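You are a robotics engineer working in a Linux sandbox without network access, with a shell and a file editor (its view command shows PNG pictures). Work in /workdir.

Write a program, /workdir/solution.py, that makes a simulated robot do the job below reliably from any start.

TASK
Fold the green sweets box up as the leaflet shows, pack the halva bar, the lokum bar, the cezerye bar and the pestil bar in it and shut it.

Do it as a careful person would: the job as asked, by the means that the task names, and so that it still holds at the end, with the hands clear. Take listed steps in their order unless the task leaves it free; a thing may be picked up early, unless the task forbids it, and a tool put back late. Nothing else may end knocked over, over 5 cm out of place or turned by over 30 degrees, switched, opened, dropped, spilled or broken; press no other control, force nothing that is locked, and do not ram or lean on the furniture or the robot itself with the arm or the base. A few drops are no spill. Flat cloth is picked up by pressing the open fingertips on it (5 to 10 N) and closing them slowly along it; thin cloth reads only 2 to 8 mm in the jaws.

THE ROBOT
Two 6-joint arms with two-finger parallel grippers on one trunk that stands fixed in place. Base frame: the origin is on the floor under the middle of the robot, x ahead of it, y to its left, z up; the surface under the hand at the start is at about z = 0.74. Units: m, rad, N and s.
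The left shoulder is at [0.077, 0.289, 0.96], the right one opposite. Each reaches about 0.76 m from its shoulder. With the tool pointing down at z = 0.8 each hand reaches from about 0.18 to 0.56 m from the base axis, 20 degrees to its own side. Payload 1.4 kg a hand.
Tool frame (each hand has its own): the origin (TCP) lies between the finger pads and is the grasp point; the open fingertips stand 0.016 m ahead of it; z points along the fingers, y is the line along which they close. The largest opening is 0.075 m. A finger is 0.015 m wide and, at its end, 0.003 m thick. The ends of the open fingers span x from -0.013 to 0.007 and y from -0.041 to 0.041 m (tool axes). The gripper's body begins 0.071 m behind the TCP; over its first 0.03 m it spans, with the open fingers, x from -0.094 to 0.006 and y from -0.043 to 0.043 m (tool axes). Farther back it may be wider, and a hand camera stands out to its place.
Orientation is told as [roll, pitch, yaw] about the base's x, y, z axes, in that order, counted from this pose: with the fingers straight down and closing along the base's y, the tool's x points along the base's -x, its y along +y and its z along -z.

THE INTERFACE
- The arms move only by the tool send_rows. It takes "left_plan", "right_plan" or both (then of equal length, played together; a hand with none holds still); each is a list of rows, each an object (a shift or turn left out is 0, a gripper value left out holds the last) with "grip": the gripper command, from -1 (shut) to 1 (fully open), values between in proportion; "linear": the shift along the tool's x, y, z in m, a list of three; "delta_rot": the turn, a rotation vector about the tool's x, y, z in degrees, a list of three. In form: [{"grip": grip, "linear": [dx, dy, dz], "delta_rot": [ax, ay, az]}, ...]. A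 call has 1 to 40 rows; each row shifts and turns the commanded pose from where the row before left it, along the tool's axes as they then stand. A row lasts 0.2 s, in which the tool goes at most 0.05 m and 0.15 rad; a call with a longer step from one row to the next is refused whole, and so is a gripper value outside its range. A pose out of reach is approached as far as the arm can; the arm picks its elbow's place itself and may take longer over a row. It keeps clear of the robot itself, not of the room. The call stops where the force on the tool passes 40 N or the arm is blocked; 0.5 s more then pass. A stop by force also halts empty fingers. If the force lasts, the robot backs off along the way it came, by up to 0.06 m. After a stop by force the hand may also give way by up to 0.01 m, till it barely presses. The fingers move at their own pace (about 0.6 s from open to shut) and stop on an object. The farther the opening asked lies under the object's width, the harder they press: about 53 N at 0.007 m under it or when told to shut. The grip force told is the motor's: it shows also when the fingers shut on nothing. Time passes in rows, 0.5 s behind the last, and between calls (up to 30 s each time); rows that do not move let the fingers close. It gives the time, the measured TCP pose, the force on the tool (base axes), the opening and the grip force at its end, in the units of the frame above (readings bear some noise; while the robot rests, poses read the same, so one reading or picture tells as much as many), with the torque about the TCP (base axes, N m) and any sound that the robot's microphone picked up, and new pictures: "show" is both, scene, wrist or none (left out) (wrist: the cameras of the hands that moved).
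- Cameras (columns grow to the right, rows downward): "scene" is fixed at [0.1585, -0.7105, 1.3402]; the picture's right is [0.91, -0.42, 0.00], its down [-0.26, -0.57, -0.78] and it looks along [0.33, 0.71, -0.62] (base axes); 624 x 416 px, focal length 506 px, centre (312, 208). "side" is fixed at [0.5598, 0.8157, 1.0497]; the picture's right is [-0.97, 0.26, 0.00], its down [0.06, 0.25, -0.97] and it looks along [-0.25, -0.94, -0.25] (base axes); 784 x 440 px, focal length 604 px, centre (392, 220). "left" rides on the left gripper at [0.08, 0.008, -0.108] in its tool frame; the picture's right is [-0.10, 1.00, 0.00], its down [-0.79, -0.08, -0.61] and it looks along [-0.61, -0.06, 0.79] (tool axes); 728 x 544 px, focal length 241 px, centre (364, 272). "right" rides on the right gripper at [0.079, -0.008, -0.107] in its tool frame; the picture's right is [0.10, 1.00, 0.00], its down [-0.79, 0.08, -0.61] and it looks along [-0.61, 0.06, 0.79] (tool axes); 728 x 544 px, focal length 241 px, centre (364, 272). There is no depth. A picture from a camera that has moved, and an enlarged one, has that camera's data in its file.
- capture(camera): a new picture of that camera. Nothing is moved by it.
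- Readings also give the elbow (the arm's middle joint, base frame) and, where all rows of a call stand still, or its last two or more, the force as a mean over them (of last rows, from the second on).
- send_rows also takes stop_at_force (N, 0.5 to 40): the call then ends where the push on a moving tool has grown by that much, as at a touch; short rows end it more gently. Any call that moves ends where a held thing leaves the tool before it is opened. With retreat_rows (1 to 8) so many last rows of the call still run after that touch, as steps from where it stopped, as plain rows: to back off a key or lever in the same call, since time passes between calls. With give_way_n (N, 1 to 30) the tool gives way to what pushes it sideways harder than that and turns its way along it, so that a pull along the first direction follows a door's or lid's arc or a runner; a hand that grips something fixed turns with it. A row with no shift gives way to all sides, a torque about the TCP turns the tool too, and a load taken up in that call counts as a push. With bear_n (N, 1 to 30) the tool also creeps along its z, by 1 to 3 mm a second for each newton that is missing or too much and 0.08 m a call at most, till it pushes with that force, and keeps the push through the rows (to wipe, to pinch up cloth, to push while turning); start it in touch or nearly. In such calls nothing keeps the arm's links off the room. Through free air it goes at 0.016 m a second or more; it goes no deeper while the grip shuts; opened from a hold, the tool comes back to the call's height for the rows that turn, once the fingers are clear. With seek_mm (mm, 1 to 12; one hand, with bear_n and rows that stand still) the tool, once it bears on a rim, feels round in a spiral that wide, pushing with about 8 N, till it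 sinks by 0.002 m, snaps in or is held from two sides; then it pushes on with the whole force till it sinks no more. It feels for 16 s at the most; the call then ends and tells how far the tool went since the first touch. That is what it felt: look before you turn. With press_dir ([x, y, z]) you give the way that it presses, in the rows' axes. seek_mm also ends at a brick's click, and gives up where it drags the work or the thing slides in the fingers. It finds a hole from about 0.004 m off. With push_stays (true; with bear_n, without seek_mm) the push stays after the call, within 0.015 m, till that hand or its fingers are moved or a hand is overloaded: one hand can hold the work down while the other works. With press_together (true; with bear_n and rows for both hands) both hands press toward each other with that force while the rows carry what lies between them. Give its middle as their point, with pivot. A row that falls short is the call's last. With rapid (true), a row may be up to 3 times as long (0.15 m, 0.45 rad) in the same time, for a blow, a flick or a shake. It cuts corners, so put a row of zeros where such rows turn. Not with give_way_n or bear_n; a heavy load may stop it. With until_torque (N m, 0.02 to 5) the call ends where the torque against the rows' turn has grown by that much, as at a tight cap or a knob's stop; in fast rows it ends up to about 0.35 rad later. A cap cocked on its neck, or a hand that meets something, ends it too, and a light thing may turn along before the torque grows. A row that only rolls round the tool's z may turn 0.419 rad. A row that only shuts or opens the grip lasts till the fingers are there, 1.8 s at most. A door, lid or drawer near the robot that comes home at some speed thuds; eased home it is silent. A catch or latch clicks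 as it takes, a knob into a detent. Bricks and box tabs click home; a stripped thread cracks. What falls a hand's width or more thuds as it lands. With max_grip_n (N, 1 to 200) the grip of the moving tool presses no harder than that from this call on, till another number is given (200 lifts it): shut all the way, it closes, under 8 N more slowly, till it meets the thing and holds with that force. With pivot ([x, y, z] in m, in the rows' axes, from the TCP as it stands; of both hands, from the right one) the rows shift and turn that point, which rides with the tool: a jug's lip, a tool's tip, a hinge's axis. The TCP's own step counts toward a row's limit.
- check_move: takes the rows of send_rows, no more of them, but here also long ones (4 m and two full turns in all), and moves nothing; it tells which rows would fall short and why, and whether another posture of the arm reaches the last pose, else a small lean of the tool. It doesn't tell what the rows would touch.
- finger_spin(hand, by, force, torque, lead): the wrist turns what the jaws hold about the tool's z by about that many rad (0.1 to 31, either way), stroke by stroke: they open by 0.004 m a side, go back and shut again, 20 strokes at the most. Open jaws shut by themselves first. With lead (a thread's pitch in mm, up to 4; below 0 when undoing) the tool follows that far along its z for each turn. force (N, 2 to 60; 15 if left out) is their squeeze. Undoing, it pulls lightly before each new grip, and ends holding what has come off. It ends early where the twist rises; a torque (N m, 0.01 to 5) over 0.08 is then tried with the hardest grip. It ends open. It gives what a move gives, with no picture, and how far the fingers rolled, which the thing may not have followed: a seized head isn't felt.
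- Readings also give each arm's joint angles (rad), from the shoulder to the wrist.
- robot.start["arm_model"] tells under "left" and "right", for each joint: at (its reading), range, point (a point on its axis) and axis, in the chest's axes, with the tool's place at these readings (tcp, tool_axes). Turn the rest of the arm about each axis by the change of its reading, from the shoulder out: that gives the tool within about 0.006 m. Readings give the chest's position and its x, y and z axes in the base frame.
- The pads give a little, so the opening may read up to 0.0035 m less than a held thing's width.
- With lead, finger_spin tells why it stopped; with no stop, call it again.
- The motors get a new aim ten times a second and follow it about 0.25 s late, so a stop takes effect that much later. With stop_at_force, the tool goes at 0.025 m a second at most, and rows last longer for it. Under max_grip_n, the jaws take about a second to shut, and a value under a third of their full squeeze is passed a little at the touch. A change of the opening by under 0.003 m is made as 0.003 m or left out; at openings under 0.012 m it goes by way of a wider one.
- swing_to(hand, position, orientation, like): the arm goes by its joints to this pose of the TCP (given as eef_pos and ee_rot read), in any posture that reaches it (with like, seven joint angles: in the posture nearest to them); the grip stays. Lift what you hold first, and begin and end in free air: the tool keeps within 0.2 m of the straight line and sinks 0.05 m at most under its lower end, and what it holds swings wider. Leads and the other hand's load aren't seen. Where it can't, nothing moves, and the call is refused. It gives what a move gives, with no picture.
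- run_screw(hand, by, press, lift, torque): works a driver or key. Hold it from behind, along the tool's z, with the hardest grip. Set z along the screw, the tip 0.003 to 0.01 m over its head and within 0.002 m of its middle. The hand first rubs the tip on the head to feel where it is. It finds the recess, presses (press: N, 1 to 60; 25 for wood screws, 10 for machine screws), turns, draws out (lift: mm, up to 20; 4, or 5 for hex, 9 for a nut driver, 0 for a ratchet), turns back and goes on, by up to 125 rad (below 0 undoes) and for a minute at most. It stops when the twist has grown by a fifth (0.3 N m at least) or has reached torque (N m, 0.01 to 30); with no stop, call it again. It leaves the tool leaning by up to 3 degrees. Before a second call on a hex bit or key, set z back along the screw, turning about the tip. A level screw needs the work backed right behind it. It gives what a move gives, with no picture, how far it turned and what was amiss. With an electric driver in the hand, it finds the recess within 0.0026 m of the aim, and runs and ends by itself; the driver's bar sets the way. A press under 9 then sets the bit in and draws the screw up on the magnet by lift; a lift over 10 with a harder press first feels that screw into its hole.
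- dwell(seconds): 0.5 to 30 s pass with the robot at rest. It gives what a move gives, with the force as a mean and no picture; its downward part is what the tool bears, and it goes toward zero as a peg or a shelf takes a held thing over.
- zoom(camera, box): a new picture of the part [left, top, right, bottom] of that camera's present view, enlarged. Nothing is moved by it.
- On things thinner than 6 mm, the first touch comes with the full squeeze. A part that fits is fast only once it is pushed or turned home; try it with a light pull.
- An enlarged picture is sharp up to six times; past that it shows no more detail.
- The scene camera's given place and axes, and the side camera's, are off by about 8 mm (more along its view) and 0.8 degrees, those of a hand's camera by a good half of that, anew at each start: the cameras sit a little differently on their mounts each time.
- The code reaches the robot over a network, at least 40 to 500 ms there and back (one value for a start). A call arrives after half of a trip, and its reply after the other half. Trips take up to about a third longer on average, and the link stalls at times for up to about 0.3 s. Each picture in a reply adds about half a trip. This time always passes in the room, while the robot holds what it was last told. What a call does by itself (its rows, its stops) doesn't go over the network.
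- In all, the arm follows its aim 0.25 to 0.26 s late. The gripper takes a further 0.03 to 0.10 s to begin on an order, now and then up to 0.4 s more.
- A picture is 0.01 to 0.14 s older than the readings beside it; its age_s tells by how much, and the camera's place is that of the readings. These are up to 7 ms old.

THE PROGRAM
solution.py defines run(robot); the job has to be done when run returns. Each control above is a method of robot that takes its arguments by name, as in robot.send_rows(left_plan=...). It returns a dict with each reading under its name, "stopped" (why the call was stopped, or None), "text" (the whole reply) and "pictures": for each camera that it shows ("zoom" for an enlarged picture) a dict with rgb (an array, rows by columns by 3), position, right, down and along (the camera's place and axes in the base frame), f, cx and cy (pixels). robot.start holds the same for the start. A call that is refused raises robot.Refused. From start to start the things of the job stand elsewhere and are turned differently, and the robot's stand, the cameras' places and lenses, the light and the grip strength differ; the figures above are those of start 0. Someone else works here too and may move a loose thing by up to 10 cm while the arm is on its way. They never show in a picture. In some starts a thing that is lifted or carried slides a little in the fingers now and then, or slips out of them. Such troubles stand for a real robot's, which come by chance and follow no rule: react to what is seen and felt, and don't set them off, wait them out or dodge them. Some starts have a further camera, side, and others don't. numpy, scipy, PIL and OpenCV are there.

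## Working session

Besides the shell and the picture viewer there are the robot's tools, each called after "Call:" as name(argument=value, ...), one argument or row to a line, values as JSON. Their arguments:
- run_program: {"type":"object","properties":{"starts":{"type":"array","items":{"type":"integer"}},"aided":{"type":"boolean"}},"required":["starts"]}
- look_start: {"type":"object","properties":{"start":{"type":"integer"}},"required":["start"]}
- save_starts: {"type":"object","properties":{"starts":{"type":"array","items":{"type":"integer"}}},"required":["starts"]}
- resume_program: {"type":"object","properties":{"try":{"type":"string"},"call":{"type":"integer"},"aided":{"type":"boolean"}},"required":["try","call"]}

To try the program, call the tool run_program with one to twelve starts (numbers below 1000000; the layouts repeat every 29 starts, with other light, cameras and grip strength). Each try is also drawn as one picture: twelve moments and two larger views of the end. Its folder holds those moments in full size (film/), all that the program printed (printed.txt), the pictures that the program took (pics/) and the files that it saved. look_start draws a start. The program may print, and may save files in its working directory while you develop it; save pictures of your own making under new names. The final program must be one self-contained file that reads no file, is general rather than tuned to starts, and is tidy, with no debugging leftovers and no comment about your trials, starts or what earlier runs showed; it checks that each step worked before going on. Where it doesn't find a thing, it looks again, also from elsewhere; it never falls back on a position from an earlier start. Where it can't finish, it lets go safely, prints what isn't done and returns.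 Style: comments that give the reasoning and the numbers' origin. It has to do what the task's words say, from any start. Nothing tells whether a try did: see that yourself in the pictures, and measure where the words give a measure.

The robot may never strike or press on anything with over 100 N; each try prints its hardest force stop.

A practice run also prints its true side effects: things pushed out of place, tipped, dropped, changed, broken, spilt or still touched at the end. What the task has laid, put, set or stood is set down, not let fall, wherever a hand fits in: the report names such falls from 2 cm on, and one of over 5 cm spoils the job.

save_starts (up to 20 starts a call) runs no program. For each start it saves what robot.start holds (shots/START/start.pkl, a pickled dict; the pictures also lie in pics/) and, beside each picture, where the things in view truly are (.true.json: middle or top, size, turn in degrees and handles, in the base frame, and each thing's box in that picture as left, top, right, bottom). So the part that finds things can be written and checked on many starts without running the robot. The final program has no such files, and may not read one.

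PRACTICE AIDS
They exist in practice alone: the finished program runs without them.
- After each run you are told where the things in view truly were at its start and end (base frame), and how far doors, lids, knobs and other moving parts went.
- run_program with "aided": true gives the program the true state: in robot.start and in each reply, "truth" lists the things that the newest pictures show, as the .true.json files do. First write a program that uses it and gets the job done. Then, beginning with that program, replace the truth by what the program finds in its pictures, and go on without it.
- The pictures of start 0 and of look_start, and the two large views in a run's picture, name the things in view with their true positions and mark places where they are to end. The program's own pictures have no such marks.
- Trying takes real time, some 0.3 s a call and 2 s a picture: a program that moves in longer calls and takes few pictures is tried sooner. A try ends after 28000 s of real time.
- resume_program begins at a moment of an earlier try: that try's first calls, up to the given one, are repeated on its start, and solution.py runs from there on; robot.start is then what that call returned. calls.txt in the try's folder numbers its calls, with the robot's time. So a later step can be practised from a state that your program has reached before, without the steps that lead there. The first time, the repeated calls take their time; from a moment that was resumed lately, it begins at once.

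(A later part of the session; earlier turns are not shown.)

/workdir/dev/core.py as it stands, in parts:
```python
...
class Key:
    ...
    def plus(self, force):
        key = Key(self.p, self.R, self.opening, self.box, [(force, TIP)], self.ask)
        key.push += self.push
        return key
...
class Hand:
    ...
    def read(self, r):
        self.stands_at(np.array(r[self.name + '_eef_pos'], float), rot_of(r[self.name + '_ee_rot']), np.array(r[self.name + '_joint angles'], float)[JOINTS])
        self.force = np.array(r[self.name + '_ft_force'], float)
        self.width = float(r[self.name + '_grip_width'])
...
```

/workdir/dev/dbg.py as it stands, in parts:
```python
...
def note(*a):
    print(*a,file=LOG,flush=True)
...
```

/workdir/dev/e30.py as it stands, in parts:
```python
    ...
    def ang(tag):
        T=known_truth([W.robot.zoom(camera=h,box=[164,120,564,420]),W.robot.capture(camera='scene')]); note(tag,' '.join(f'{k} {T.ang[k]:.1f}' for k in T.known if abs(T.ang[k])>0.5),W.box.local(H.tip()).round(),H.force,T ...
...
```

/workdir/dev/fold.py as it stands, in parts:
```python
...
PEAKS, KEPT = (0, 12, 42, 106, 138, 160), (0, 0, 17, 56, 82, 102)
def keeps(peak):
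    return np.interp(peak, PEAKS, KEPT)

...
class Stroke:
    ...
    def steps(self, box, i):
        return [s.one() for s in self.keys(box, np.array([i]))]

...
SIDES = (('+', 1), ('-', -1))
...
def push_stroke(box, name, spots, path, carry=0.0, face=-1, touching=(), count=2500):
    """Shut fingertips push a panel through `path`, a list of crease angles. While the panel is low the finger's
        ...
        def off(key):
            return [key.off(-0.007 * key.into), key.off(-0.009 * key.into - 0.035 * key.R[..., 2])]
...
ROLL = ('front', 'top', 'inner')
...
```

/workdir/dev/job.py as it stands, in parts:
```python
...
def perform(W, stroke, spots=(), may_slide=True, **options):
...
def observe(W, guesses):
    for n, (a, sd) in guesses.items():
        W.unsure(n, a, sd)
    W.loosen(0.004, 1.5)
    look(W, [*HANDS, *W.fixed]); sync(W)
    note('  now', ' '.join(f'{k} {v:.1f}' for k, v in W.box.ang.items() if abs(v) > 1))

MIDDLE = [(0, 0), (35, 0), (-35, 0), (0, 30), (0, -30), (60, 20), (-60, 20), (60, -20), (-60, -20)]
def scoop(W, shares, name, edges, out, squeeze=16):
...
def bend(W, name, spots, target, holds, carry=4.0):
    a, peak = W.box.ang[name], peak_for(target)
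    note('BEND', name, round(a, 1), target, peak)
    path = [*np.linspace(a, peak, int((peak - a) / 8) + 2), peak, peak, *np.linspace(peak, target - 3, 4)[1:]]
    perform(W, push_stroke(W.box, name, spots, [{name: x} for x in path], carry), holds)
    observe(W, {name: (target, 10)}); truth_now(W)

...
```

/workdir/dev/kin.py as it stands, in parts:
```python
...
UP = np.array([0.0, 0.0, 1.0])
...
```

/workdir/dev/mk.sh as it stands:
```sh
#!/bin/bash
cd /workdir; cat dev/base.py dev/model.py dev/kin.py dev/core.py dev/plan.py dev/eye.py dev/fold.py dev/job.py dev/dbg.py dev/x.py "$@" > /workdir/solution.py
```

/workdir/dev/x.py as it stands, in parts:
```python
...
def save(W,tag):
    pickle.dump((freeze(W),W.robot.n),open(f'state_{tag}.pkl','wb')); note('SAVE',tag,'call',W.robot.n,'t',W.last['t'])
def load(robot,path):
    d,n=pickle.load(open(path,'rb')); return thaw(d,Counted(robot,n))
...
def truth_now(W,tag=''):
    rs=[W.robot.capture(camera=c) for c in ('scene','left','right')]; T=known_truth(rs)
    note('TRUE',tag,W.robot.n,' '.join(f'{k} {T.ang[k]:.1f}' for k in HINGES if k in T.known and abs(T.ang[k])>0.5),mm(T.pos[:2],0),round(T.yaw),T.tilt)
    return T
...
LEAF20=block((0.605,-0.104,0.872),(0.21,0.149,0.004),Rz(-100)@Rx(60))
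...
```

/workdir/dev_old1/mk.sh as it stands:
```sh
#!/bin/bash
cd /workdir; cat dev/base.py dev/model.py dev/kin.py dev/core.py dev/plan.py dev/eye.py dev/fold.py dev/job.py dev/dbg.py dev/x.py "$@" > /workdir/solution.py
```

```bash
cd /workdir/dev; cat eye.py fold.py
```

```text
# ---------------------------------------------------------------- where each hand's camera sits
def _finger_outline():
    """Points (tool axes, y from the pad) round the end of a finger, as its own camera sees it."""
    line = np.array([(-18.5, 0, 0.2), (-9.1, 0, 10.2), (-5.3, 0, 15.5), (5.5, 0, 15.7), (6, 2.7, 15.3), (6, 6.9, -9.5), (6, 11, -19.5)]) / 1000
    parts = [(a + u * (b - a), b - a) for a, b, n in zip(line, line[1:], (6, 4, 8, 4, 16, 6)) for u in (np.arange(n) + 0.5) / n]
    return map(np.array, zip(*parts))
OUTLINE, OUTLINE_DIR = _finger_outline()

def pick(image, uv):
    uv = uv.astype(np.float32)
    return cv2.remap(image, uv[..., 0], uv[..., 1], cv2.INTER_LINEAR, borderMode=cv2.BORDER_REPLICATE)

def find_eye(hand, pic):
    """The camera's place on the hand that makes both fingertips match the picture, and the worse tip's match (0 to 1)."""
    v = View(pic)
    v.pos, v.R = hand.eye
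    rgb = cv2.GaussianBlur(v.rgb.astype(np.float32), (0, 0), 0.7)
    fingers = []
    for s in (-1, 1):
        P = (OUTLINE + [0, hand.width / 2, 0]) * [1, s, 1]
        t = v.project(P + 0.01 * OUTLINE_DIR * [1, s, 1])[0] - v.project(P)[0]
        inside = np.array([(-0.012, s * (hand.width / 2 + y), -0.025) for y in np.linspace(-0.004, 0.016, 15)])
        colours = pick(rgb, v.project(inside[None])[0])[0]
        d = np.log((rgb + 12) / (np.median(colours[np.argsort(np.ptp(colours, axis=1))[:7]], 0) + 12))
        # The finger is dark grey: whatever has a colour, or is much brighter, isn't finger.
        other_colour = np.tanh(3 * np.ptp(d, axis=2) + 0.7 * np.maximum(d.mean(2) - 0.2, 0))
        fingers.append((P, s * np.c_[t[:, 1], -t[:, 0]] / np.linalg.norm(t, axis=1, keepdims=True), other_colour))
    shift = np.zeros(3)
    for span, count in ((0.012, 19), (0.002, 9), (0.002, 9), (0.0005, 7)):
        coarse = span > 0.01
        shifts = shift + (np.array(grid(*[np.linspace(-span, span, count)] * 3)).T * [1, 1, 2]) @ v.R.T
        gap = v.f * (0.009 if coarse else 0.003)
        scores = []
        for P, normal, image in fingers:
            uv = v.project(P - shifts[:, None])[0]
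            step = pick(image if coarse else rgb, uv + gap * normal) - pick(image if coarse else rgb, uv - gap * normal)
            scores.append((step if coarse else np.sqrt(np.linalg.norm(step, axis=-1))).mean(1))
        k = np.argmax(scores[0] + scores[1])
        shift, match = shifts[k], min(s[k] for s in scores) if coarse else match
    return v.pos + shift, match

# ---------------------------------------------------------------- a fingertip on a panel
def _finger_edges():
    """Points along the four long edges of a finger: x, y from the pad, z."""
    up = np.r_[np.arange(0, 0.016, 0.001), np.arange(0.016, 0.047, 0.002)]
    thick = 0.0025 + 0.17 * up + 0.25 * np.maximum(up - 0.026, 0)
    front, rear = 0 * up + 0.006, -0.0053 - 0.85 * up
    return np.concatenate([np.c_[x, y, TIP[2] - up] for x, y in ((front, 0 * up), (front, thick), (rear, 0 * up), (rear, 0.0013 + thick / 2))])
FINGER_EDGES = _finger_edges()
SHUT_EDGES = np.r_[FINGER_EDGES, FINGER_EDGES * [1, -1, 1]]

def within(name, uv):
    """Whether points in the flat blank's axes lie on a panel (its convex hull)."""
    ring = cv2.convexHull(PANELS[name]['outline'].astype(np.float32))[:, 0].astype(float)
    t = np.roll(ring, -1, 0) - ring
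    return np.all(uv @ np.c_[t[:, 1], -t[:, 0]].T <= np.sum(ring * np.c_[t[:, 1], -t[:, 0]], 1) + 1e-7, -1)

def normal(box, name, face=-1):
    return face * box.frames()[0][NAMES.index(name)][:, 2]

def way_off(box, name, face=-1):
    """The way off a panel's face: along its normal, but never down into the table."""
    away = normal(box, name, face)
    away[2] = max(away[2], 0)
    return away / np.linalg.norm(away)

def touch(box, name, spot, R, opening, face=-1, finger=None):
    """TCP places, one for each R, at which a fingertip lies on a face of a panel (-1: the box's outside) at `spot` (mm).
    Where the finger's shank meets the panel's edge first, it stays that much short.
    `finger` is the side (+-1 along the tool's y) of the one that touches, if the jaws are open.
    Also gives the places of contact in the flat blank's axes."""
    Rs, ts = box.frames()
    Rp, t = Rs[NAMES.index(name)], ts[NAMES.index(name)]
    if finger is None:
        rays, tip = SHUT_EDGES @ R.transpose(0, 2, 1), R @ TIP
    else:
        side = np.stack([1 + 0 * finger, finger, 1 + 0 * finger], -1)[:, None]
        rays = ((FINGER_EDGES + [0, opening / 2, 0]) * side) @ R.transpose(0, 2, 1)
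        tip = R @ TIP + R[..., 1] * finger[:, None] * opening / 2
    p = box.at(*spot, 0, name) - tip
    # The tip stays a centimetre under the panel's highest edge, so that this can't slip off it.
    brim = (PANELS[name]['outline'] @ Rp[2, :2]).max() + t[2]
    away = way_off(box, name, face)
    p[:, 2] = np.maximum(np.minimum(p[:, 2], brim - 0.011 + 0.02 * away[2] - tip[:, 2]), box.pos[2] - rays[..., 2].min(1))
    local, d = (p[:, None] + rays - t) @ Rp, away @ Rp
    shift = (face * CARD / 2 - local[..., 2]) / d[2]
    hits = local[..., :2] + shift[..., None] * d[:2]
    shift = np.where(within(name, hits), shift, 0)
    return p + shift.max(1)[:, None] * away, hits[np.arange(len(p)), shift.argmax(1)]

def lever(name, uv):
    """How far points of a panel are from its crease."""
    x, y, _ = PANELS[name]['axis']
    return np.abs((uv - PANELS[name]['pivot'][:2]) @ [-y, x])

# A crease bent this far (degrees) ... keeps this much; past about 115 degrees it is crushed and keeps more.
PEAKS, KEPT = (0, 12, 42, 106, 138, 160), (0, 0, 17, 56, 82, 102)
def keeps(peak):
    return np.interp(peak, PEAKS, KEPT)

def peak_for(kept):
    return np.interp(kept, KEPT[1:], PEAKS[1:])

def turns(angles, axis):
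    return rv(np.radians(angles)[:, None] * np.eye(3)[axis])

# ---------------------------------------------------------------- strokes
class Stroke:
    """A move in many variants. keys(box, k) lists its steps for the variants k; the first and last are in free air.
    `touching` names the panels that the fingers are meant to meet."""
    def __init__(self, box, keys, cost, touching):
        steps = keys(box, np.arange(len(cost)))
        self.box, self.keys, self.touching = box, keys, touching
        self.cost = cost + np.max([s.cost + 0 * cost for s in steps], 0)
        self.samples = [steps[i] for i in sorted({*np.linspace(0, len(steps) - 1, 9).astype(int), 1})]
        # How well the hand clears the box itself is the same wherever the box lies.
        self.bound = np.full(len(cost), 1.3)
        for s in self.samples:
            k, balls = np.flatnonzero(self.bound > 0), hand_balls(s.opening)
            if len(k):
                c = s.p[k, None] + balls[:, :3] @ s.R[k].transpose(0, 2, 1)
                self.bound[k] = np.minimum(self.bound[k], clearance(c, balls[:, 3], panel_blocks(s.box), touching))
    def rate(self, W, h, box, quick=False):
        """The best variants for a hand, with their ease less their cost; reach sifts them before clearance does."""
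        samples = [s if box is self.box else s.carried(self.box, box) for s in (self.samples[2::3] if quick else self.samples)]
        k = np.flatnonzero(self.bound > 0.15)
        score = self.bound[k]
        for step in ('reach', 'clearance'):
            for s in samples:
                if len(k):
                    new = (W.hands[h].chain.ik(s.p[k], s.R[k])[1] - 0.03) / 0.2 if step == 'reach' else ease(W, h, s.p[k], s.R[k], s.opening, s.box, NOBODY, self.touching, 0.1, s.push[k])
                    score = np.minimum(score, new)
                    k, score = k[score > 0.15], score[score > 0.15]
            order = np.argsort(self.cost[k] - score)
            if step == 'reach':
                order = order[:150:3] if quick else order[:400]
            k, score = k[order], score[order]
        return [(worth, h, i) for worth, i in zip(score - self.cost[k], k[:60])]
    def steps(self, box, i):
        return [s.one() for s in self.keys(box, np.array([i]))]

def sweep(W, h, steps):
    """The balls of an arm along a stroke."""
    return shape_of(W, h, [steps[j] for j in np.linspace(0, len(steps) - 1, 6).astype(int)])

def press_poses(W, h, places, states, mate, force):
    """Poses of the shut fingers on these places (listed best first), best first, each with its worth."""
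    i, lean, toward, spin = grid(np.arange(len(places)), (12, 26, 38, 50), np.arange(0, 360, 30), np.arange(0, 360, 24))
    R = leaning(lean, toward, spin)
    p = np.array(places)[i] - apply(R, lowest_corner(R))
    cost = 0.002 * lean + 0.02 * i
    score = np.minimum((W.hands[h].chain.ik(p, R)[1] - 0.03) / 0.2, 1.3)
    for box, who in [(states[0], (mate[0][::max(1, len(mate[0]) - 1)], [], mate[2]))] + [(b, NOBODY) for b in states[1:]] + [(states[0], mate)]:
        k = np.flatnonzero(score > 0.15)
        k = k[np.argsort((cost - score)[k])]
        if who is mate:
            score[k[150:]], k = 0, k[:150]
        if len(k):
            score[k] = np.minimum(score[k], ease(W, h, p[k], R[k], 0.0, box, who, floor=0.15, push=np.r_[-force * UP, 0, 0, 0]))
    return [(score[k] - cost[k], (p[k], R[k])) for k in np.argsort(cost - score)[:4] if score[k] > 0.15]

def press(W, h, pose, force):
    """Come down on the box's floor from just above, looking first, and keep it pressed on the table."""
    before = W.box
    look(W, [h])
    p, R = carried(pose, before, W.box)
    move(W, h, [Key(p + 0.004 * UP, R)] + [Key(p, R, loads=[(-u * force * UP, TIP)]) for u in (0.2, 0.6, 1)])
    W.hands[h].holds = True
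    W.loosen(0.002, 1)

HOLD = 10.0
def pair(W, stroke, box, spots):
    """The best hand and variant for a stroke with the box at this place, and poses for the other hand on the spots."""
    options = sorted(sum((stroke.rate(W, h, box) for h in HANDS), []), reverse=True)
    best = -9, None, None, None
    for worth, h, i in options[:1] + options[2:40:7]:
        if worth < best[0] + 0.15:
            break
        if not spots:
            return worth, h, i, None
        steps = stroke.steps(box, i)
        states = [steps[j].box for j in (0, len(steps) // 3, len(steps) * 2 // 3, -4)]
        poses = press_poses(W, other(h), [box.at(*s, 1.5) for s in spots], states, sweep(W, h, steps), HOLD)
        if poses and min(worth, poses[0][0]) > best[0]:
            best = min(worth, poses[0][0]), h, i, poses
    return best

# ---------------------------------------------------------------- sliding the box to where a stroke is easy
def shifted(box, d):
    """The box moved by x, y (m) and turned (degrees)."""
    return Box(box.pos + [d[0], d[1], 0], Rz(d[2]) @ box.R, box.ang)

def slide_path(W, d):
    """The steps of a slide, which turns the box before, while or after shifting it, or None. The box must
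    meet nothing on the way, and its floor must stay where the table is known to be."""
    Rs, ts = W.box.frames()
    rim = (ts[E_PANEL] + apply(Rs[E_PANEL], E_POINT))[::3] - W.box.pos
    end = shifted(W.box, d)
    if any(cv2.pointPolygonTest(W.table, end.at(x, y)[:2].tolist(), False) < 0 for x in (-90, 90) for y in (-60, 60)):
        return None
    for corner in np.array([np.array(d) / 2, (d[0], d[1], 0), (0, 0, d[2])]):
        path = np.concatenate([np.linspace(a, b, int(np.abs((b - a) / [0.02, 0.02, 7]).max()) + 2) for a, b in ((0 * corner, corner), (corner, d))])
        points = np.array([W.box.pos + [x, y, 0] + rim @ Rz(turn).T for x, y, turn in path])
        gap = np.min([block_gap(points, 0, b).min(1) for b in (TRUNK['plate'], TRUNK['column'], *W.things.values())], 0)
        if gap.min() >= min(0.012, gap[0] - 0.001):
            return path
    return None

def handles(box):
    """Places where the jaws can pinch a standing wall: panel, spot and the bearing of its outside."""
    out = [('side' + t, (s * 120, y), 90 - 90 * s) for t, s in SIDES for y in (0, -30, 30) if box.ang['side' + t] > 55]
    return out + [('front', (x, -90), -90) for x in (0, -40, 40) if min(box.ang[n] for n in ('front', 'top', 'inner')) > 80]
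SIDES = (('+', 1), ('-', -1))

def slide_stroke(box, path):
    """The jaws pinch a wall and take the box along, lifted a little so that they don't press it on the table."""
    grips = handles(box)
    j, side, flip = grid(np.arange(len(grips)), np.arange(-40, 41, 10), (90, -90))
    out = np.array([g[2] for g in grips])[j]
    R_all = turns(out, 2) @ turns(side, 0) @ turns(flip, 2) @ R0
    def keys(box, k):
        def key(d, lift, opening):
            b = shifted(box, d)
            R = b.R @ R_all[k]
            return Key(np.array([b.at(*spot, 0, name) for name, spot, _ in grips])[j[k]] + lift * UP - R @ TIP, R, max(opening, 0.004), b, ask=opening)
        first = [key(path[0], 0.05, 0.034), key(path[0], 0, 0.034)] + [key(path[0], 0, 0)] * 5
        return first + [key(d, 0.004, 0) for d in path] + [key(path[-1], 0, 0)] + [key(path[-1], z, 0.034) for z in (0, 0, 0.05)]
    return Stroke(box, keys, 0.003 * np.abs(side) + 0.03 * (j % 3 > 0), [g[0] for g in grips] + ['top', 'inner'])

def better_place(W, stroke, spots, now):
    """The slide that makes a stroke easiest for the least effort, or None; found by sampling ever closer round the best."""
    rng = np.random.default_rng(0)
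    def effort(d):
        return 0.1 + 1.2 * np.hypot(d[0], d[1]) + 0.002 * abs(d[2])
    found = []
    for spread in (1, 1.5, 0.5, 0.3):
        middle = max(found)[1] if found and spread < 1 else np.r_[(np.array([0.38, 0]) - W.box.pos[:2]) / 2, 0]
        tries = middle + spread * rng.normal(0, 1, (200, 3)) * [0.04, 0.06, 30]
        for d in itertools.islice((d for d in tries if slide_path(W, d) is not None), 20):
            b = shifted(W.box, d)
            worths = [max([o[0] for o in stroke.rate(W, h, b, True)], default=-1) for h in HANDS]
            if spots:
                far = [np.linalg.norm(b.pos[:2] - W.hands[other(h)].chain.foot[:2]) for h in HANDS]
                worths = np.minimum(worths, (0.64 - np.array(far)) / 0.1)
            found.append((min(max(worths), 1.0) - effort(d), tuple(d)))
    best = now, None
    for guess, d in sorted(found, reverse=True)[:8]:
        if guess > best[0] + 0.1:
            worth = min(pair(W, stroke, shifted(W.box, d), spots)[0], pair(W, slide_stroke(W.box, slide_path(W, d)), W.box, ())[0] + 0.4, 1.0) - effort(d)
            best = max(best, (worth, d), key=lambda o: o[0])
    return best[1]

def get_ready(W, stroke, spots=(), may_slide=True):
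    """Bring one hand to the stroke's start and set the other on the floor at one of the spots. Gives hand and variant."""
    worth, h, i, poses = pair(W, stroke, W.box, spots)
    for _ in range(3):
        d = better_place(W, stroke, spots, worth) if may_slide and worth < 0.55 and handles(W.box) else None
        if d is None:
            break
        note('SLIDE', round(worth, 2), np.round(d, 3))
        perform(W, slide_stroke(W.box, slide_path(W, d)), may_slide=False, max_grip_n=20)
        W.box = shifted(W.box, d)
        W.loosen(0.008, 3)
        look(W, [*HANDS, *W.fixed], WIDE)
        worth, h, i, poses = pair(W, stroke, W.box, spots)
        if worth > 0.3:
            break
    if h is None:
        raise Trouble('out of reach')
    note('READY', h, i, round(worth, 2))
    g, steps = other(h), stroke.steps(W.box, i)
    holder, mate = W.hands[g], sweep(W, h, steps)
    p, R = holder.true()
    stays = min(ease(W, g, p[None] + 0.004 * UP, R[None], holder.width, s.box, mate, push=holder.push)[0] for s in steps[::4])
    if spots and holder.holds and stays > 0.7 and min(np.linalg.norm(W.box.at(*s) - holder.tip()) for s in spots) < 0.025:
        way = find_way(W, h, (steps[0].p, steps[0].R), steps[0].opening)
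        if way is not None:
            follow_way(W, h, way, steps[0].opening)
            return h, i
    let_go(W, g)
    if not spots and stays < 0.9:
        park(W, g)
    travel(W, h, (steps[0].p, steps[0].R), steps[0].opening)
    if not spots:
        return h, i
    for _, (p, R) in poses:
        way = find_way(W, g, (p + 0.02 * UP, R), 0.0)
        if way is not None:
            follow_way(W, g, way, 0.0)
            press(W, g, (p, R), HOLD)
            return h, i
    raise Trouble('no way for the holding hand')
WIDE = (0.03, 0.02, 0.012, 0.006, 0.003, 0.002, 0.0015)

def push_stroke(box, name, spots, path, carry=0.0, face=-1, touching=(), count=2500):
    """Shut fingertips push a panel through `path`, a list of crease angles. While the panel is low the finger's
    shank carries its edge by friction, pressing against it with the force `carry`."""
    rng = np.random.default_rng(0)
    j = rng.integers(len(spots), size=count)
    lean, toward, spin, follow = (rng.uniform(0, 1, (count, 4)) ** [0.7, 1, 1, 2] * [52, 360, 360, 0.6]).T
    R_all = box.R.T @ leaning(lean, toward, spin)
    # The hand may turn along with the panel by the share `follow`.
    turned = [lg(box.R.T @ box.with_(a).frames()[0][NAMES.index(name)] @ box.with_(path[len(path) // 3]).frames()[0][NAMES.index(name)].T @ box.R) for a in path]
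    def keys(box, k):
        out = []
        for angles, turn in zip(path, turned):
            b, R = box.with_(angles), box.R @ rv(follow[k, None] * turn) @ R_all[k]
            p, uv = np.zeros((len(k), 3)), np.zeros((len(k), 2))
            for n in np.unique(j[k]):
                p[j[k] == n], uv[j[k] == n] = touch(b, name, spots[n], R[j[k] == n], 0.0, face)
            outward, away = normal(b, name, face), way_off(b, name, face)
            key = Key(p, R, 0.0, b, [(-carry * np.clip(-outward[2] / 0.5 - 0.3, 0, 1) * away, TIP)])
            # Bad are a contact near the crease, a finger that points away from the face, and one that overhangs a low edge.
            key.into, key.cost = -away, 30 * np.maximum(lever(name, np.array(spots[0]) / 1000) - 0.004 - lever(name, uv), 0)
            key.cost += 0.3 * np.maximum(R[..., 2] @ outward, 0)
            if outward[2] < -0.6:
                rays = SHUT_EDGES @ R.transpose(0, 2, 1)
                height, ahead = rays[..., 2] - rays[..., 2].min(1, keepdims=True), -rays @ away
                ramp = np.degrees((np.where(height < 0.004, ahead, -1).max(1) - np.where(height < 0.018, ahead, -1).max(1)) / 0.014)
                key.cost += 0.004 * (25 - np.degrees(-R[..., 2] @ away)).clip(0) + 0.04 * np.maximum(-12 - ramp, 0)
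            out.append(key)
        def off(key):
            return [key.off(-0.007 * key.into), key.off(-0.009 * key.into - 0.035 * key.R[..., 2])]
        return off(out[0])[::-1] + out + off(out[-1])
    return Stroke(box, keys, 0.002 * lean + 0.04 * j + 0.15 * follow, (name, *touching))

def jaw_axes(out, tilt, side, flip):
    """Tool axes, in the box's, with the jaws closing along the bearing `out`; `tilt` lifts the outer finger."""
    return Rz(out) @ Ry(-tilt) @ turns(side, 0) @ turns(flip, 2) @ R0

def jaw_tip(out, side, flip, which, opening):
    """The lowest corner of the outer (1) or inner (-1) finger's pad, in tool axes."""
    R = jaw_axes(out, 0, side, flip)
    return np.c_[lowest_corner(R)[:, 0], which * np.sign(R[..., 1] @ Rz(out)[:, 0]) * opening / 2, 0 * side + TIP[2]]

def scoop_stroke(box, shares, name, edges, out, rise=42, press=25.0, span=0.066):
    """One fingertip presses the card on the table, the other squeezes a panel's cut edge and lifts it by friction
    as the hand tilts. `shares` tells how the bend spreads over the creases between the two."""
    j, side, flip = grid(np.arange(len(edges)), np.arange(-40, 41, 8), (90, -90))
    def keys(box, k):
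        o = box.R @ Rz(out)[:, 0]
        def tip(which, w):
            return jaw_tip(out, side[k], flip[k], which, w)
        def edge(b):
            return np.array([b.at(*e, -1.5, name) for e in edges])[j[k]]
        # The inner fingertip stays where it is set down; the outer one starts on the table.
        foot = edge(box) * [1, 1, 0] + (box.pos[2] + CARD / 2) * UP - span * o
        under = edge(box)[0, 2] - (box.pos[2] - CARD / 2)
        def key(b, inner, outer, opening=None):
            d = edge(b)[0] - foot[0]
            d = np.array([d @ o, d[2]])
            R = box.R @ jaw_axes(out, np.degrees(np.arctan2(d[1], d[0]) - np.arcsin(under / np.linalg.norm(d))), side[k], flip[k])
            w = opening or np.sqrt(d @ d - under ** 2)
            return Key(foot - apply(R, tip(-1, w)), R, w, b, [(-inner * press * UP, tip(-1, w)), (-outer * press * UP, tip(1, w))], opening or 0.0)
        down = key(box, 0.15, 0.15, OPEN)
        steps = [down.off(0.02 * UP), down.off(0.004 * UP), down, key(box, 0.5, 0.5, OPEN)] + [key(box, 0.5, 0.5)] * 4
        for a in np.linspace(0, rise, int(rise / 5) + 1):
            b = box.with_({n: box.ang[n] + share * a for n, share in shares.items()})
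            steps.append(key(b, 1, 0))
        rest = box.with_({n: max(keeps(b.ang[n]), box.ang[n]) for n in shares})
        end = key(b, 0.3, 0, OPEN)
        return steps + [end, end.off(0.006 * UP + 0.003 * o, box=rest), end.off(0.03 * UP + 0.003 * o, box=rest)]
    return Stroke(box, keys, 0.004 * np.abs(side) + 0.03 * j, (name, *shares))

def roll_stroke(box, reach=24):
    """One finger of the open jaws pushes the inner wall over and down, `reach` mm from its crease; the other
    catches the front wall from outside, and in the end the two pinch the double wall."""
    x, side, flip, most = grid((0, -22, 22, -44, 44), np.arange(-40, 41, 10), (90, -90), (22, 30, 38))
    start = np.array([box.ang[n] for n in ROLL])
    curl = max(start[1] + start[2] + 15, 60)
    def state(over):
        top = np.interp(over, (0, 100, 160, 180), (0, 28, 60, 85))
        return np.interp(over, (100, 130, 152, 175), (73, 80, 87, 90)), top, over - top
    path = [*np.linspace(start, state(curl), 7)] + [state(a) for a in np.linspace(curl, 180, 15)[1:]]
    def keys(box, k):
        out, inward = [], box.R[:, 1]
        for angles in path:
            b, over = box.with_(dict(zip(ROLL, angles))), angles[1] + angles[2]
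            R = box.R @ turns(most[k] * min((180 - over) / 80, 1), 0) @ jaw_axes(90, 0, side[k], flip[k])
            lead = np.sign(R[..., 1] @ inward)
            p = np.zeros((len(k), 3))
            for n in np.unique(x[k]):
                m = x[k] == n
                p[m] = touch(b, 'inner', (n, -118.3 - reach), R[m], 0.0, finger=lead[m])[0]
            # The other fingertip comes down well outside the front wall and only then closes in on it.
            along = R[..., 1] * lead[:, None]
            outward = normal(b, 'front')
            gap = ((b.at(0, -90, -1.5, 'front') - p - R @ TIP) @ outward / -(along @ outward)).max() + np.interp(over, (95, 135), (0.012, 0))
            w = gap if over > 90 else np.clip(gap, 0.03, 0.05)
            key = Key(p - along * w / 2, R, w, b, [(-normal(b, 'inner') * over / 70, TIP)])
            key.into = -normal(b, 'inner')
            out.append(key)
        first, last = out[0], out[-1]
        pinch = Key(last.p, last.R, last.opening, last.box, [(-6 * UP, TIP)], ask=0.0)
        away = way_off(first.box, 'inner')
        return ([first.off(0.009 * away - 0.03 * first.R[..., 2]), first.off(0.007 * away)] + out + [pinch] * 6
                + [last.off(0), last.off(0, 0.03), last.off(-0.045 * last.R[..., 2], 0.03)])
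    return Stroke(box, keys, 0.003 * np.abs(side) + 0.002 * np.abs(x) + 0.004 * np.abs(most - 30), ROLL + ('fear+', 'fear-'))
ROLL = ('front', 'top', 'inner')
SPRING = 0.0107    # N m for each metre of crease and each degree that it would spring back
```

```bash
cd /workdir/dev; cat job.py dbg.py x.py off.py; for f in e21 e24 e26 e27 e28 e29 e30; do echo "#### $f"; cat $f.py; done
```

```text
# ---------------------------------------------------------------- folding
def perform(W, stroke, spots=(), may_slide=True, **options):
    h, i = get_ready(W, stroke, spots, may_slide)
    W.loosen(0.002, 1)
    look(W, [h]); sync(W)
    steps = stroke.steps(W.box, i)
    go = (lambda keys: trace(W, h, keys, **options)) if TRACE[0] else lambda keys: move(W, h, keys, **options)
    go(steps[:2])
    settle(W, h, steps[1])
    for resists, keys in itertools.groupby(steps[2:], lambda s: s.into is not None):
        drive(W, h, keys, **options) if resists else go(list(keys))
    return h

def observe(W, guesses):
    for n, (a, sd) in guesses.items():
        W.unsure(n, a, sd)
    W.loosen(0.004, 1.5)
    look(W, [*HANDS, *W.fixed]); sync(W)
    note('  now', ' '.join(f'{k} {v:.1f}' for k, v in W.box.ang.items() if abs(v) > 1))

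MIDDLE = [(0, 0), (35, 0), (-35, 0), (0, 30), (0, -30), (60, 20), (-60, 20), (60, -20), (-60, -20)]
def scoop(W, shares, name, edges, out, squeeze=16):
    for _ in range(4):
        if W.box.local(W.box.at(*edges[0], 0, name))[2] > 7.5:
            return
        note('SCOOP', name)
        perform(W, scoop_stroke(W.box, shares, name, edges, out), max_grip_n=squeeze)
        observe(W, {n: (keeps(W.box.ang[n] + 36 * share), 6) for n, share in shares.items()})
    raise Trouble('would not lift')

def bend(W, name, spots, target, holds, carry=4.0):
    a, peak = W.box.ang[name], peak_for(target)
    note('BEND', name, round(a, 1), target, peak)
    path = [*np.linspace(a, peak, int((peak - a) / 8) + 2), peak, peak, *np.linspace(peak, target - 3, 4)[1:]]
    perform(W, push_stroke(W.box, name, spots, [{name: x} for x in path], carry), holds)
    observe(W, {name: (target, 10)}); truth_now(W)

def raise_front(W):
    start = np.array([W.box.ang[n] for n in ROLL])
    def state(a):
        give = np.interp(a - start[0], (0, 12, 40, 92), (0, 11, 25, 36))
        return dict(zip(ROLL, (a, start[1] + 0.55 * give, start[2] + 0.45 * give)))
    path = [state(a) for a in (*np.linspace(start[0], 24, 7), *np.linspace(24, 94, 11)[1:], 94, 80, 65, 50)]
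    path[-1] = dict(zip(ROLL, (45, start[1] + 5, start[2])))
    perform(W, push_stroke(W.box, 'inner', [(x, -134) for x in (0, 20, -20)], path, 4.0, touching=ROLL), MIDDLE)
    observe(W, {n: (path[-1][n], 8) for n in ROLL}); truth_now(W)
REAR = [(x, y) for y in (40, 55, 20) for x in (0, 35, -35)]
TRUE={'front wall':'front','wall top':'top','inner wall':'inner','back wall':'back','lid':'lid','lid flap':'flap','left side':'side-','right side':'side+','left front ear':'fear-','right front ear':'fear+','left back ear':'bear-','right back ear':'bear+','left lid wing':'wing-','right lid wing':'wing+'}
def true_box(truth,prev=None):
    T={t['name']:t for t in truth}
    b=T['green sweets box']; ang=dict(prev.ang) if prev else {}
    for n,t in T.items():
        if n[17:] in TRUE: ang[TRUE[n[17:]]]=t['now']
    B=Box([*b['centre'][:2],0.7415],Rz(b['yaw']),ang); B.tilt=b.get('tilt'); B.z=b['centre'][2]
    B.known=[TRUE[n[17:]] for n in T if n[17:] in TRUE]
    return B
def draw(box,view,name=None,extra=None,up=1):
    im=cv2.resize(view.rgb[:,:,::-1].copy(),None,fx=up,fy=up,interpolation=cv2.INTER_CUBIC)
    e=visible_edges(box,view)
    off,w=find_edges(view,e,0.002)
    for uv,ww,o,sc in zip(e['uv'],w,off,e['scale']):
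        cv2.circle(im,tuple(np.round(((uv+0.5)*up-0.5)*16).astype(int).tolist()),16,(0,255,255) if ww>0 and abs(o)<max(1,0.001*sc) else (0,0,255),-1,cv2.LINE_AA,4)
    for P in (extra if extra is not None else []):
        uv=view.project(P)[0]; cv2.circle(im,tuple(np.round(((uv+0.5)*up-0.5)*16).astype(int).tolist()),32,(255,0,255),-1,cv2.LINE_AA,4)
    if name: cv2.imwrite(name,im)
    return im
def loadpic(f):
    import json
    p=json.load(open(f[:-4]+'.json')); p['rgb']=cv2.imread(f)[:,:,::-1].copy(); return p
LOG=open('log.txt','w')
def note(*a):
    print(*a,file=LOG,flush=True)
def mm(v,k=1): return np.round(np.asarray(v)*1000,k).tolist()
np.set_printoptions(suppress=True,linewidth=200)
class Counted:
    def __init__(s,r,n=0): s.r,s.n,s.start,s.Refused=r,n,r.start,r.Refused
    def __getattr__(s,k):
        def f(**kw):
            s.n+=1; return getattr(s.r,k)(**kw)
        return f
def freeze(W):
    d={k:v for k,v in W.__dict__.items() if k not in('robot','hands','fixed','box','last')}
    d['box']=(W.box.pos,W.box.R,W.box.ang); d['fixed']={c:(v.pos,v.R,v.f,v.c,v.size) for c,v in W.fixed.items()}
    d['hands']={h:{**H.__dict__,'chain':H.chain.__dict__} for h,H in W.hands.items()}
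    return d
def thaw(d,robot=None):
    def mk(cls,dd):
        o=cls.__new__(cls); o.__dict__.update(dd); return o
    W=mk(World,d); W.robot=robot; W.last=getattr(robot,'start',None); W.box=Box(*d['box'])
    W.fixed={c:mk(View,dict(pos=v[0],R=v[1],f=v[2],c=v[3],size=v[4],_feat=None)) for c,v in d['fixed'].items()}
    W.hands={h:mk(Hand,{**H,'chain':mk(Chain,H['chain'])}) for h,H in d['hands'].items()}
    return W
def save(W,tag):
    pickle.dump((freeze(W),W.robot.n),open(f'state_{tag}.pkl','wb')); note('SAVE',tag,'call',W.robot.n,'t',W.last['t'])
def load(robot,path):
    d,n=pickle.load(open(path,'rb')); return thaw(d,Counted(robot,n))
def known_truth(replies):
    T=None; kn=set()
    for r in replies:
        if 'truth' in r:
            try: T=true_box(r['truth'],T); kn|=set(T.known)
            except KeyError: pass
    if T is not None: T.known=kn
    return T
def look(W,cams,reaches=(0.012,0.006,0.003,0.002,0.0015),tag=None):
    rs=[]; ns=[]
    for c in cams:
        rs.append(W.robot.capture(camera=c)); ns.append((c,W.robot.n))
    T=known_truth(rs)
    pickle.dump((freeze(W),ns,reaches,None if T is None else (T.pos,T.R,{k:T.ang[k] for k in T.known})),open(f'look_{ns[0][1]:04d}.pkl','wb'))
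    views=[W.place_view(c,r['pictures'][c]) for c,r in zip(cams,rs)]
    info=W.update(views,reaches); b=W.box
    if T is None: note('look',ns[0][1],cams,info['all'],mm(b.pos),round(b.yaw,1),{k:round(v) for k,v in b.ang.items() if abs(v)>1.5})
    else: note('look',ns[0][1],*cams,info['all'],'off',mm(b.pos-T.pos,0),round(b.yaw-T.yaw),' '.join(f'{k} {b.ang[k]:.0f}/{T.ang[k]:.0f}' for k in HINGES if k in T.known and abs(b.ang[k]-T.ang[k])>2))
    W.true=None if T is None else {k:T.ang[k] for k in T.known}
    return info
def setup(robot):
    W=World(Counted(robot)); T=true_box(robot.start['truth']); W.box=Box(T.pos,T.R,T.ang)
    for h,H in W.hands.items():
        eye,m=find_eye(H,W.robot.zoom(camera=h,box=[250,200,480,372])['pictures']['zoom'])
        H.eye=(eye,H.eye[1])
    aid_things(W,robot.start['truth'])
    views=[W.place_view(c,p) for c,p in robot.start['pictures'].items()]
    W.update(views,(0.03,0.02,0.012,0.006,0.003,0.002,0.0015))
    return W
def truth_now(W,tag=''):
    rs=[W.robot.capture(camera=c) for c in ('scene','left','right')]; T=known_truth(rs)
    note('TRUE',tag,W.robot.n,' '.join(f'{k} {T.ang[k]:.1f}' for k in HINGES if k in T.known and abs(T.ang[k])>0.5),mm(T.pos[:2],0),round(T.yaw),T.tilt)
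    return T
def sync(W):
    if W.true:
        for k,v in W.true.items():
            if abs(W.box.ang[k]-v)>2: W.unsure(k,v,1.0)
NS=[0]
def trace(W,h,keys,every=1,**options):
    H=W.hands[h]
    for n in range(0,len(keys),every):
        ok=move(W,h,keys[n:n+every],**options); G=W.last[h+'_grip_force']
        r=W.robot.zoom(camera=h,box=[164,120,564,420]); cv2.imwrite(f's_{NS[0]:03d}.png',r['pictures']['zoom']['rgb'][:,:,::-1]); NS[0]+=1
        T=known_truth([r]); p,R=H.true(); pa,Ra=H.true(H.aim)
        tips=[np.round(W.box.local(p+R@(TIP+[0,s*H.width/2,0])),1).tolist() for s in(-1,1)]
        if BRIEF[0]:
            if NS[0]%TRACE[0]==0: note(' s',NS[0]-1,*[t[1:] if BRIEF[0]=='y' else t[::2] for t in np.round(tips).tolist()[:1+(H.width>0.002)]],f'w{H.width*1000:.0f}','lag',np.round((pa+Ra@TIP-p-R@TIP)@W.box.R*1000).tolist(),'P',np.round(H.push[:3]@W.box.R).tolist(),
             '' if T is None else ' '.join(f'{k} {T.ang[k]:.0f}' for k in HINGES if k in T.known and abs(T.ang[k]-W.box.ang[k])>2)+f' {mm((T.pos-W.box.pos)[:2]@W.box.R[:2,:2],0)} {T.tilt}')
        else: note('   s',NS[0]-1,'tips',*tips,'w',mm(H.width),mm(H.opening,0),'G',G,'lag',np.round((pa+Ra@TIP-p-R@TIP)@W.box.R*1000).tolist(),np.round(np.degrees(lg(Ra@R.T))@W.box.R).tolist(),'push',np.round(H.push[:3]@W.box.R).tolist(),'F',np.round(-H.force@W.box.R).tolist(),
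             '' if T is None else ' '.join(f'{k} {T.ang[k]:.0f}' for k in HINGES if k in T.known and abs(T.ang[k]-W.box.ang[k])>1)+f' box {mm((T.pos-W.box.pos)[:2]@W.box.R[:2,:2],0)} {T.tilt}')
        if not ok: break
    return ok
TRACE=[0]; BRIEF=[0]
def load_look(robot,path,n):
    return thaw(pickle.load(open(path,'rb'))[0],Counted(robot,n))
def run(robot):
    try: run2(robot)
    except Exception:
        import traceback; note(''.join(l for l in traceback.format_exc().splitlines(True) if '^^' not in l)[-500:])
LEAF20=block((0.605,-0.104,0.872),(0.21,0.149,0.004),Rz(-100)@Rx(60))

def aid_things(W,truth):
    pts=[W.box.at(*(1000*p),0,n)[:2] for n in NAMES for p in PANELS[n]['outline']]
    for t in truth:
        if t['name'].endswith(' bar'):
            W.things[t['name'][:-4]]=block(t['centre'],(0.0425,0.016,0.0095),Rz(t['yaw'])); pts.append(t['centre'][:2])
    W.things['leaflet']=LEAF20
    m,R,half=W.things['leaflet']; pts+=[(m+R@[s*half[0],0,0])[:2] for s in(-1,1)]
    W.table=cv2.convexHull(np.array(pts,np.float32))
import os,sys,pickle
os.makedirs('/tmp/off',exist_ok=True); _cwd=os.getcwd(); os.chdir('/tmp/off')
exec(''.join(open('/workdir/dev/'+f).read() for f in('base.py','model.py','kin.py','core.py','plan.py','eye.py','fold.py','job.py','dbg.py','x.py')))
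os.chdir(_cwd)
class Fake:
    def __init__(s,n): s.start=pickle.load(open(f'/workdir/shots/{n}/start.pkl','rb'))
def why(W,h,s,touching=(),mate=None):
    """binding constraints for one key"""
    hand=W.hands[h]; out={}
    depth=np.r_[TIP[2]-hand_balls(s.opening)[:,2],[1]*ARM_BALLS]; margin=np.clip(0.003+0.1*depth,0,0.012)
    for told in (0,1):
        p,R=hand.told(s.p[None],s.R[None],s.push[None]) if told else (s.p[None],s.R[None])
        q,room,j=hand.chain.ik(p,R); out['room%d'%told]=float(((room+0.02)/0.05 if told else (room-0.03)/0.2)[0]),int(np.argmin(np.minimum(q-hand.chain.lo,hand.chain.hi-q)))
        c,r=arm_balls(p,R,j,s.opening)
        g=np.where(depth>0.02+told,c[...,2]-r-TABLE-CARD,1)[0]/margin; out['table%d'%told]=g.min(),g.argmin()
        for name,b in (TRUNK if told else {**TRUNK,**W.things,**panel_blocks(s.box or W.box)}).items():
            counts=depth>0.045 if name in touching else depth<1 if name==h else True
            g=np.where(counts,block_gap(c,r,b)-(0.003 if told else -0.004*(name in TRUNK)),1)[0]/margin; out[name+str(told)]=g.min(),g.argmin()
    return ' '.join(f'{k}:{v[0]:.2f}#{v[1]}' for k,v in sorted(out.items(),key=lambda kv:kv[1][0])[:2])
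def diag(W,st,n=3):
    keys=st.keys(W.box,np.arange(len(st.cost)))
    for h in HANDS:
        sc=np.array([ease(W,h,s.p,s.R,s.opening,s.box,NOBODY,st.touching,-9,s.push) for s in keys[::2]+keys[-1:]])
        for i in np.argsort(st.cost-sc.min(0))[:n]:
            j=sc[:,i].argmin(); s=(st.steps(W.box,i)[::2]+st.steps(W.box,i)[-1:])[j]
            print(h,i,round(sc[j,i],2),'cost',round(st.cost[i],2),'key',2*j,'z',s.R[:,2].round(2),'x',s.R[:,0].round(2),why(W,h,s,st.touching))

import json,glob
def shot_truth(n): return sum([json.load(open(f))['things'] for f in glob.glob(f'/workdir/shots/{n}/pics/000_*.true.json')],[])
#### e21
def run2(robot):
    W=setup(robot); TRACE[0]=0
    for t,s in (('+',1),('-',-1)):
        n='side'+t
        scoop(W,{n:1},n,[(s*141.5,y) for y in(0,-25,25,-45,45)],90-90*s); save(W,'scooped'+t)
        bend(W,n,[(s*128,y) for y in(0,-35,35)],82,MIDDLE); save(W,n)
    for t,s in (('+',1),('-',-1)):
        bend(W,'fear'+t,[(s*115,-100)],85,MIDDLE)
        bend(W,'bear'+t,[(s*115,97)],85,MIDDLE); save(W,'ears'+t)
#### e24
def run2(robot):
    W=load(robot,'/workdir/runs/037_start20/state_scooped+.pkl'); TRACE[0]=0
    for t,s in SIDES:
        n='side'+t
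        scoop(W,{n:1},n,[(s*141.5,y) for y in(0,-25,25,-45,45)],90-90*s); save(W,'scooped'+t)
        bend(W,n,[(s*129,y) for y in(0,-35,35)],82,MIDDLE); save(W,n)
    for t,s in SIDES:
        bend(W,'fear'+t,[(s*115,-100)],85,MIDDLE)
        bend(W,'bear'+t,[(s*115,97)],85,MIDDLE); save(W,'ears'+t)
#### e26
def run2(robot):
    W=load(robot,'/workdir/runs/041_start20/state_side-.pkl'); TRACE[0]=0; W.things['leaflet']=LEAF20
    for t,s in SIDES:
        bend(W,'fear'+t,[(s*113,-110)],85,MIDDLE,0); save(W,'fear'+t)
        bend(W,'bear'+t,[(s*113,105)],85,MIDDLE,0); save(W,'ears'+t)
#### e27
def try_scoop(W,shares,name,edges,out,rise,mode,squeeze=10,**kw):
    st=scoop_stroke(W.box,shares,name,edges,out,rise,**kw)
    h,i=get_ready(W,st); W.loosen(0.002,1); look(W,[h]); sync(W); H=W.hands[h]
    ks=st.steps(W.box,i); move(W,h,ks[:2]); settle(W,h,ks[1]); move(W,h,ks[2:8],max_grip_n=squeeze); w=H.width; out=[f'w0 {mm(w)} G{W.last[h+"_grip_force"]:.0f} z',*[W.box.local(H.tip(lowest_corner(H.true()[1])*[1,0,1]+[0,s*w/2,0]))[2].round(1) for s in(-1,1)]]
    lift=ks[8:-3]
    for n,k in enumerate(lift):
        if mode=='fix': k.ask=w-0.003
        if mode=='slide': k.ask=w-0.003*(n+1)
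    for n in range(0,len(lift),3):
        move(W,h,lift[n:n+3],max_grip_n=squeeze if mode=='force' else 200)
        T=known_truth([W.robot.zoom(camera=h,box=[164,120,564,420])]); out.append(f'| {mm(H.width)} G{W.last[h+"_grip_force"]:.0f} '+'+'.join(f'{T.ang[k]:.0f}' for k in shares if T and k in T.known))
    move(W,h,ks[-3:],max_grip_n=200)
    observe(W,{n:(W.box.ang[n],6) for n in shares}); note('RES',name,mode,squeeze,kw,*out,'set',*[round(W.box.ang[n]) for n in shares])
    return sum(W.box.ang[n] for n in shares)
FRONT={'top':0.55,'inner':0.45},'inner',[(x,-159.9) for x in (0,15,-15)],-90,55
def run2(robot):
    W=load(robot,'/workdir/runs/043_start20/state_ears-.pkl')
    for mode,sq,kw in (('force',18,dict(press=26,outer=0.5)),('force',24,dict(press=30,outer=0.5))):
        if try_scoop(W,*FRONT,mode,sq,**kw)>5: break
    save(W,'scoopf')
    try_scoop(W,{'flap':1},'flap',[(x,271) for x in (0,30,-30,55,-55)],90,45,'force',18,press=26,outer=0.5)
    for t,s in SIDES:
        try_scoop(W,{'wing'+t:1},'wing'+t,[(s*129.1,y) for y in (185,170,200)],90-90*s,45,'force',18+3*s,press=26+3*s,outer=0.5)
#### e28
def run2(robot):
    W=load(robot,'/workdir/runs/049_start20/state_front.pkl'); TRACE[0]=1; BRIEF[0]='y'
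    perform(W,roll_stroke(W.box),REAR,max_grip_n=25)
    observe(W,{n:(88,8) for n in ROLL}); truth_now(W); save(W,'rolled')
#### e29
def hold_test(W,name,spots,peak,waits,holds=MIDDLE):
    a=W.box.ang[name]; up=[*np.linspace(a,peak,int((peak-a)/8)+2),peak,peak]; down=list(np.linspace(peak,a,4)[1:])
    st=push_stroke(W.box,name,spots,[{name:x} for x in up+down],0 if a>50 else 4)
    h,i=get_ready(W,st,holds); look(W,[h]); sync(W); ks=st.steps(W.box,i); move(W,h,ks[:2]); settle(W,h,ks[1])
    def ang():
        T=known_truth([W.robot.zoom(camera=h,box=[164,120,564,420])]); return round(T.ang[name],1) if name in T.known else None
    for wait in waits:
        drive(W,h,ks[2:2+len(up)]); p=[ang()]; t=W.last['t']
        while wait>0:
            W.robot.dwell(seconds=min(wait,30)); wait-=30; p.append(ang())
        drive(W,h,ks[2+len(up):-2]); move(W,h,ks[-2:-1]); k=[ang()]
        for d in (5,30): W.robot.dwell(seconds=d); k.append(ang())
        note('HOLD',name,'peak',p,'kept',k)
    move(W,h,ks[-1:]); observe(W,{name:(k[-1] or a,5)})
def run2(robot):
    W=load(robot,'/workdir/runs/043_start20/state_ears-.pkl')
    hold_test(W,'side-',[(-129,0)],95,(0,10,60))
    scoop(W,{'flap':1},'flap',[(x,271) for x in (0,30,-30,55,-55)],90)
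    hold_test(W,'flap',[(0,260)],100,(0,0,10,60),[(x,y) for y in (170,140) for x in (0,40,-40)])
#### e30
def run2(robot):
    global HOLD
    HOLD=16.0
    W=load(robot,'/workdir/runs/037_start20/state_scooped+.pkl'); W.things['leaflet']=LEAF20; name='side+'
    a=W.box.ang[name]; up=list(np.linspace(a,136,17)); down=[125,110,95,85,75]
    st=push_stroke(W.box,name,[(131,y) for y in (0,-35,35)],[{name:x} for x in up+[144,152]+down],4)
    h,i=get_ready(W,st,MIDDLE); look(W,[h]); sync(W); ks=st.steps(W.box,i); move(W,h,ks[:2]); settle(W,h,ks[1]); H=W.hands[h]
    def ang(tag):
        T=known_truth([W.robot.zoom(camera=h,box=[164,120,564,420]),W.robot.capture(camera='scene')]); note(tag,' '.join(f'{k} {T.ang[k]:.1f}' for k in T.known if abs(T.ang[k])>0.5),W.box.local(H.tip()).round(),H.force,T.tilt)
    n=2+len(up); drive(W,h,ks[2:n]); ang('136')
    for f in (3,6,10,15):
        k=ks[n]; move(W,h,[k.plus(f*k.into)]*3); ang(f'F{f}')
    drive(W,h,ks[n+2:-2]); move(W,h,ks[-2:]); ang('kept')
```

View /workdir/start0/pics/000_scene.png

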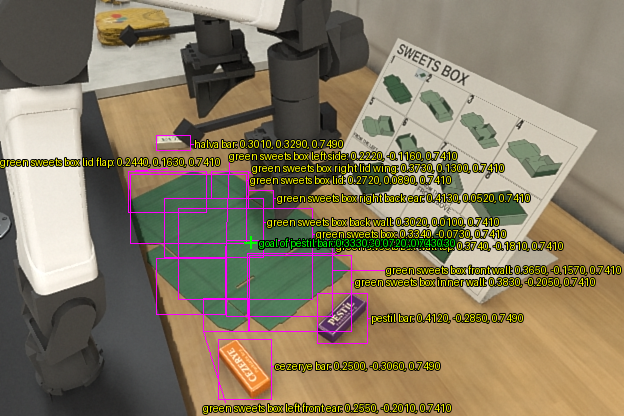

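```bash
cd /workdir/dev; python3 - <<'E'
import re
s=open('fold.py').read()
s=s.replace('''def push_stroke(box, name, spots, path, carry=0.0, face=-1, touching=(), count=2500):
    """Shut fingertips push a panel through `path`, a list of crease angles. While the panel is low the finger's
    shank carries its edge by friction, pressing against it with the force `carry`."""''','''def push_stroke(box, name, spots, there, back, carry=0.0, crush=0.0, face=-1, touching=(), count=2500):
    """Shut fingertips push a panel through `there`, a list of crease angles, press on it with the force `crush`, and let it
    come `back`. While the panel is low the finger's shank carries its edge by friction, pressing against it with `carry`."""
    path = there + back''')
s=s.replace('''        return off(out[0])[::-1] + out + off(out[-1])
''','''        ends, peak = off(out[0])[::-1] + off(out[-1]), out[len(there) - 1]
        # Leaning the force downward, as far as friction allows, keeps it from shoving the box.
        down = (peak.into - 0.4 * UP) / np.linalg.norm(peak.into - 0.4 * UP)
        hard = [peak.plus(u * crush * down) for u in (0.25, 0.5, 0.75, 1, 1, 1, 1, 0.6, 0.25) if crush]
        for key in out[len(there):]:
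            key.into = None
        return ends[:2] + out[:len(there)] + hard + out[len(there):] + ends[2:]
''')
s=s.replace("self.samples = [steps[i] for i in sorted({*np.linspace(0, len(steps) - 1, 9).astype(int), 1})]",
 "hardest = int(np.argmax([np.abs(s.push).max() for s in steps]))\n        self.samples = [steps[i] for i in sorted({*np.linspace(0, len(steps) - 1, 9).astype(int), 1, hardest})]")
s=s.replace("PEAKS, KEPT = (0, 12, 42, 106, 138, 160), (0, 0, 17, 56, 82, 102)","PEAKS, KEPT = (0, 12, 42, 106, 138, 160), (0, 0, 17, 56, 79, 93)")
open('fold.py','w').write(s)
s=open('job.py').read()
i=s.index('def bend('); j=s.index('REAR =')
s=s[:i]+'''def bend(W, name, spots, peak, holds, carry=0.0, crush=0.0, kept=None):
    a, kept = W.box.ang[name], kept or keeps(peak)
    note('BEND', name, round(a, 1), peak)
    there, back = [*np.linspace(a, peak, int((peak - a) / 8) + 2), peak, peak], np.linspace(peak, kept - 3, 4)[1:]
    perform(W, push_stroke(W.box, name, spots, *([{name: x} for x in part] for part in (there, back)), carry, crush), holds)
    observe(W, {name: (kept, 10)}); truth_now(W)

def raise_front(W):
    start = np.array([W.box.ang[n] for n in ROLL])
    def state(a):
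        give = np.interp(a - start[0], (0, 12, 40, 92), (0, 11, 25, 36))
        return dict(zip(ROLL, (a, start[1] + 0.55 * give, start[2] + 0.45 * give)))
    there = [state(a) for a in (*np.linspace(start[0], 24, 7), *np.linspace(24, 94, 11)[1:], 94)]
    back = [state(80), state(65), state(50), dict(zip(ROLL, (45, start[1] + 5, start[2])))]
    perform(W, push_stroke(W.box, 'inner', [(x, -134) for x in (0, 20, -20)], there, back, 4.0, touching=ROLL), MIDDLE)
    observe(W, {n: (back[-1][n], 8) for n in ROLL}); truth_now(W)
'''+s[j:]
open('job.py','w').write(s)
E
cat > e31.py <<'E'
def run2(robot):
    global HOLD
    HOLD=14.0
    W=load(robot,'/workdir/runs/037_start20/state_scooped+.pkl'); W.things['leaflet']=LEAF20
    for t,s in SIDES:
        n='side'+t
        scoop(W,{n:1},n,[(s*141.5,y) for y in(0,-25,25,-45,45)],90-90*s)
        bend(W,n,[(s*131,y) for y in(0,-35,35)],140,MIDDLE,4,24,84); save(W,n)
    HOLD=10.0
    for t,s in SIDES:
        bend(W,'fear'+t,[(s*113,-110)],143,MIDDLE)
        bend(W,'bear'+t,[(s*113,105)],143,MIDDLE); save(W,'ears'+t)
E
./mk.sh dev/e31.py
```

```text
(no output)
```

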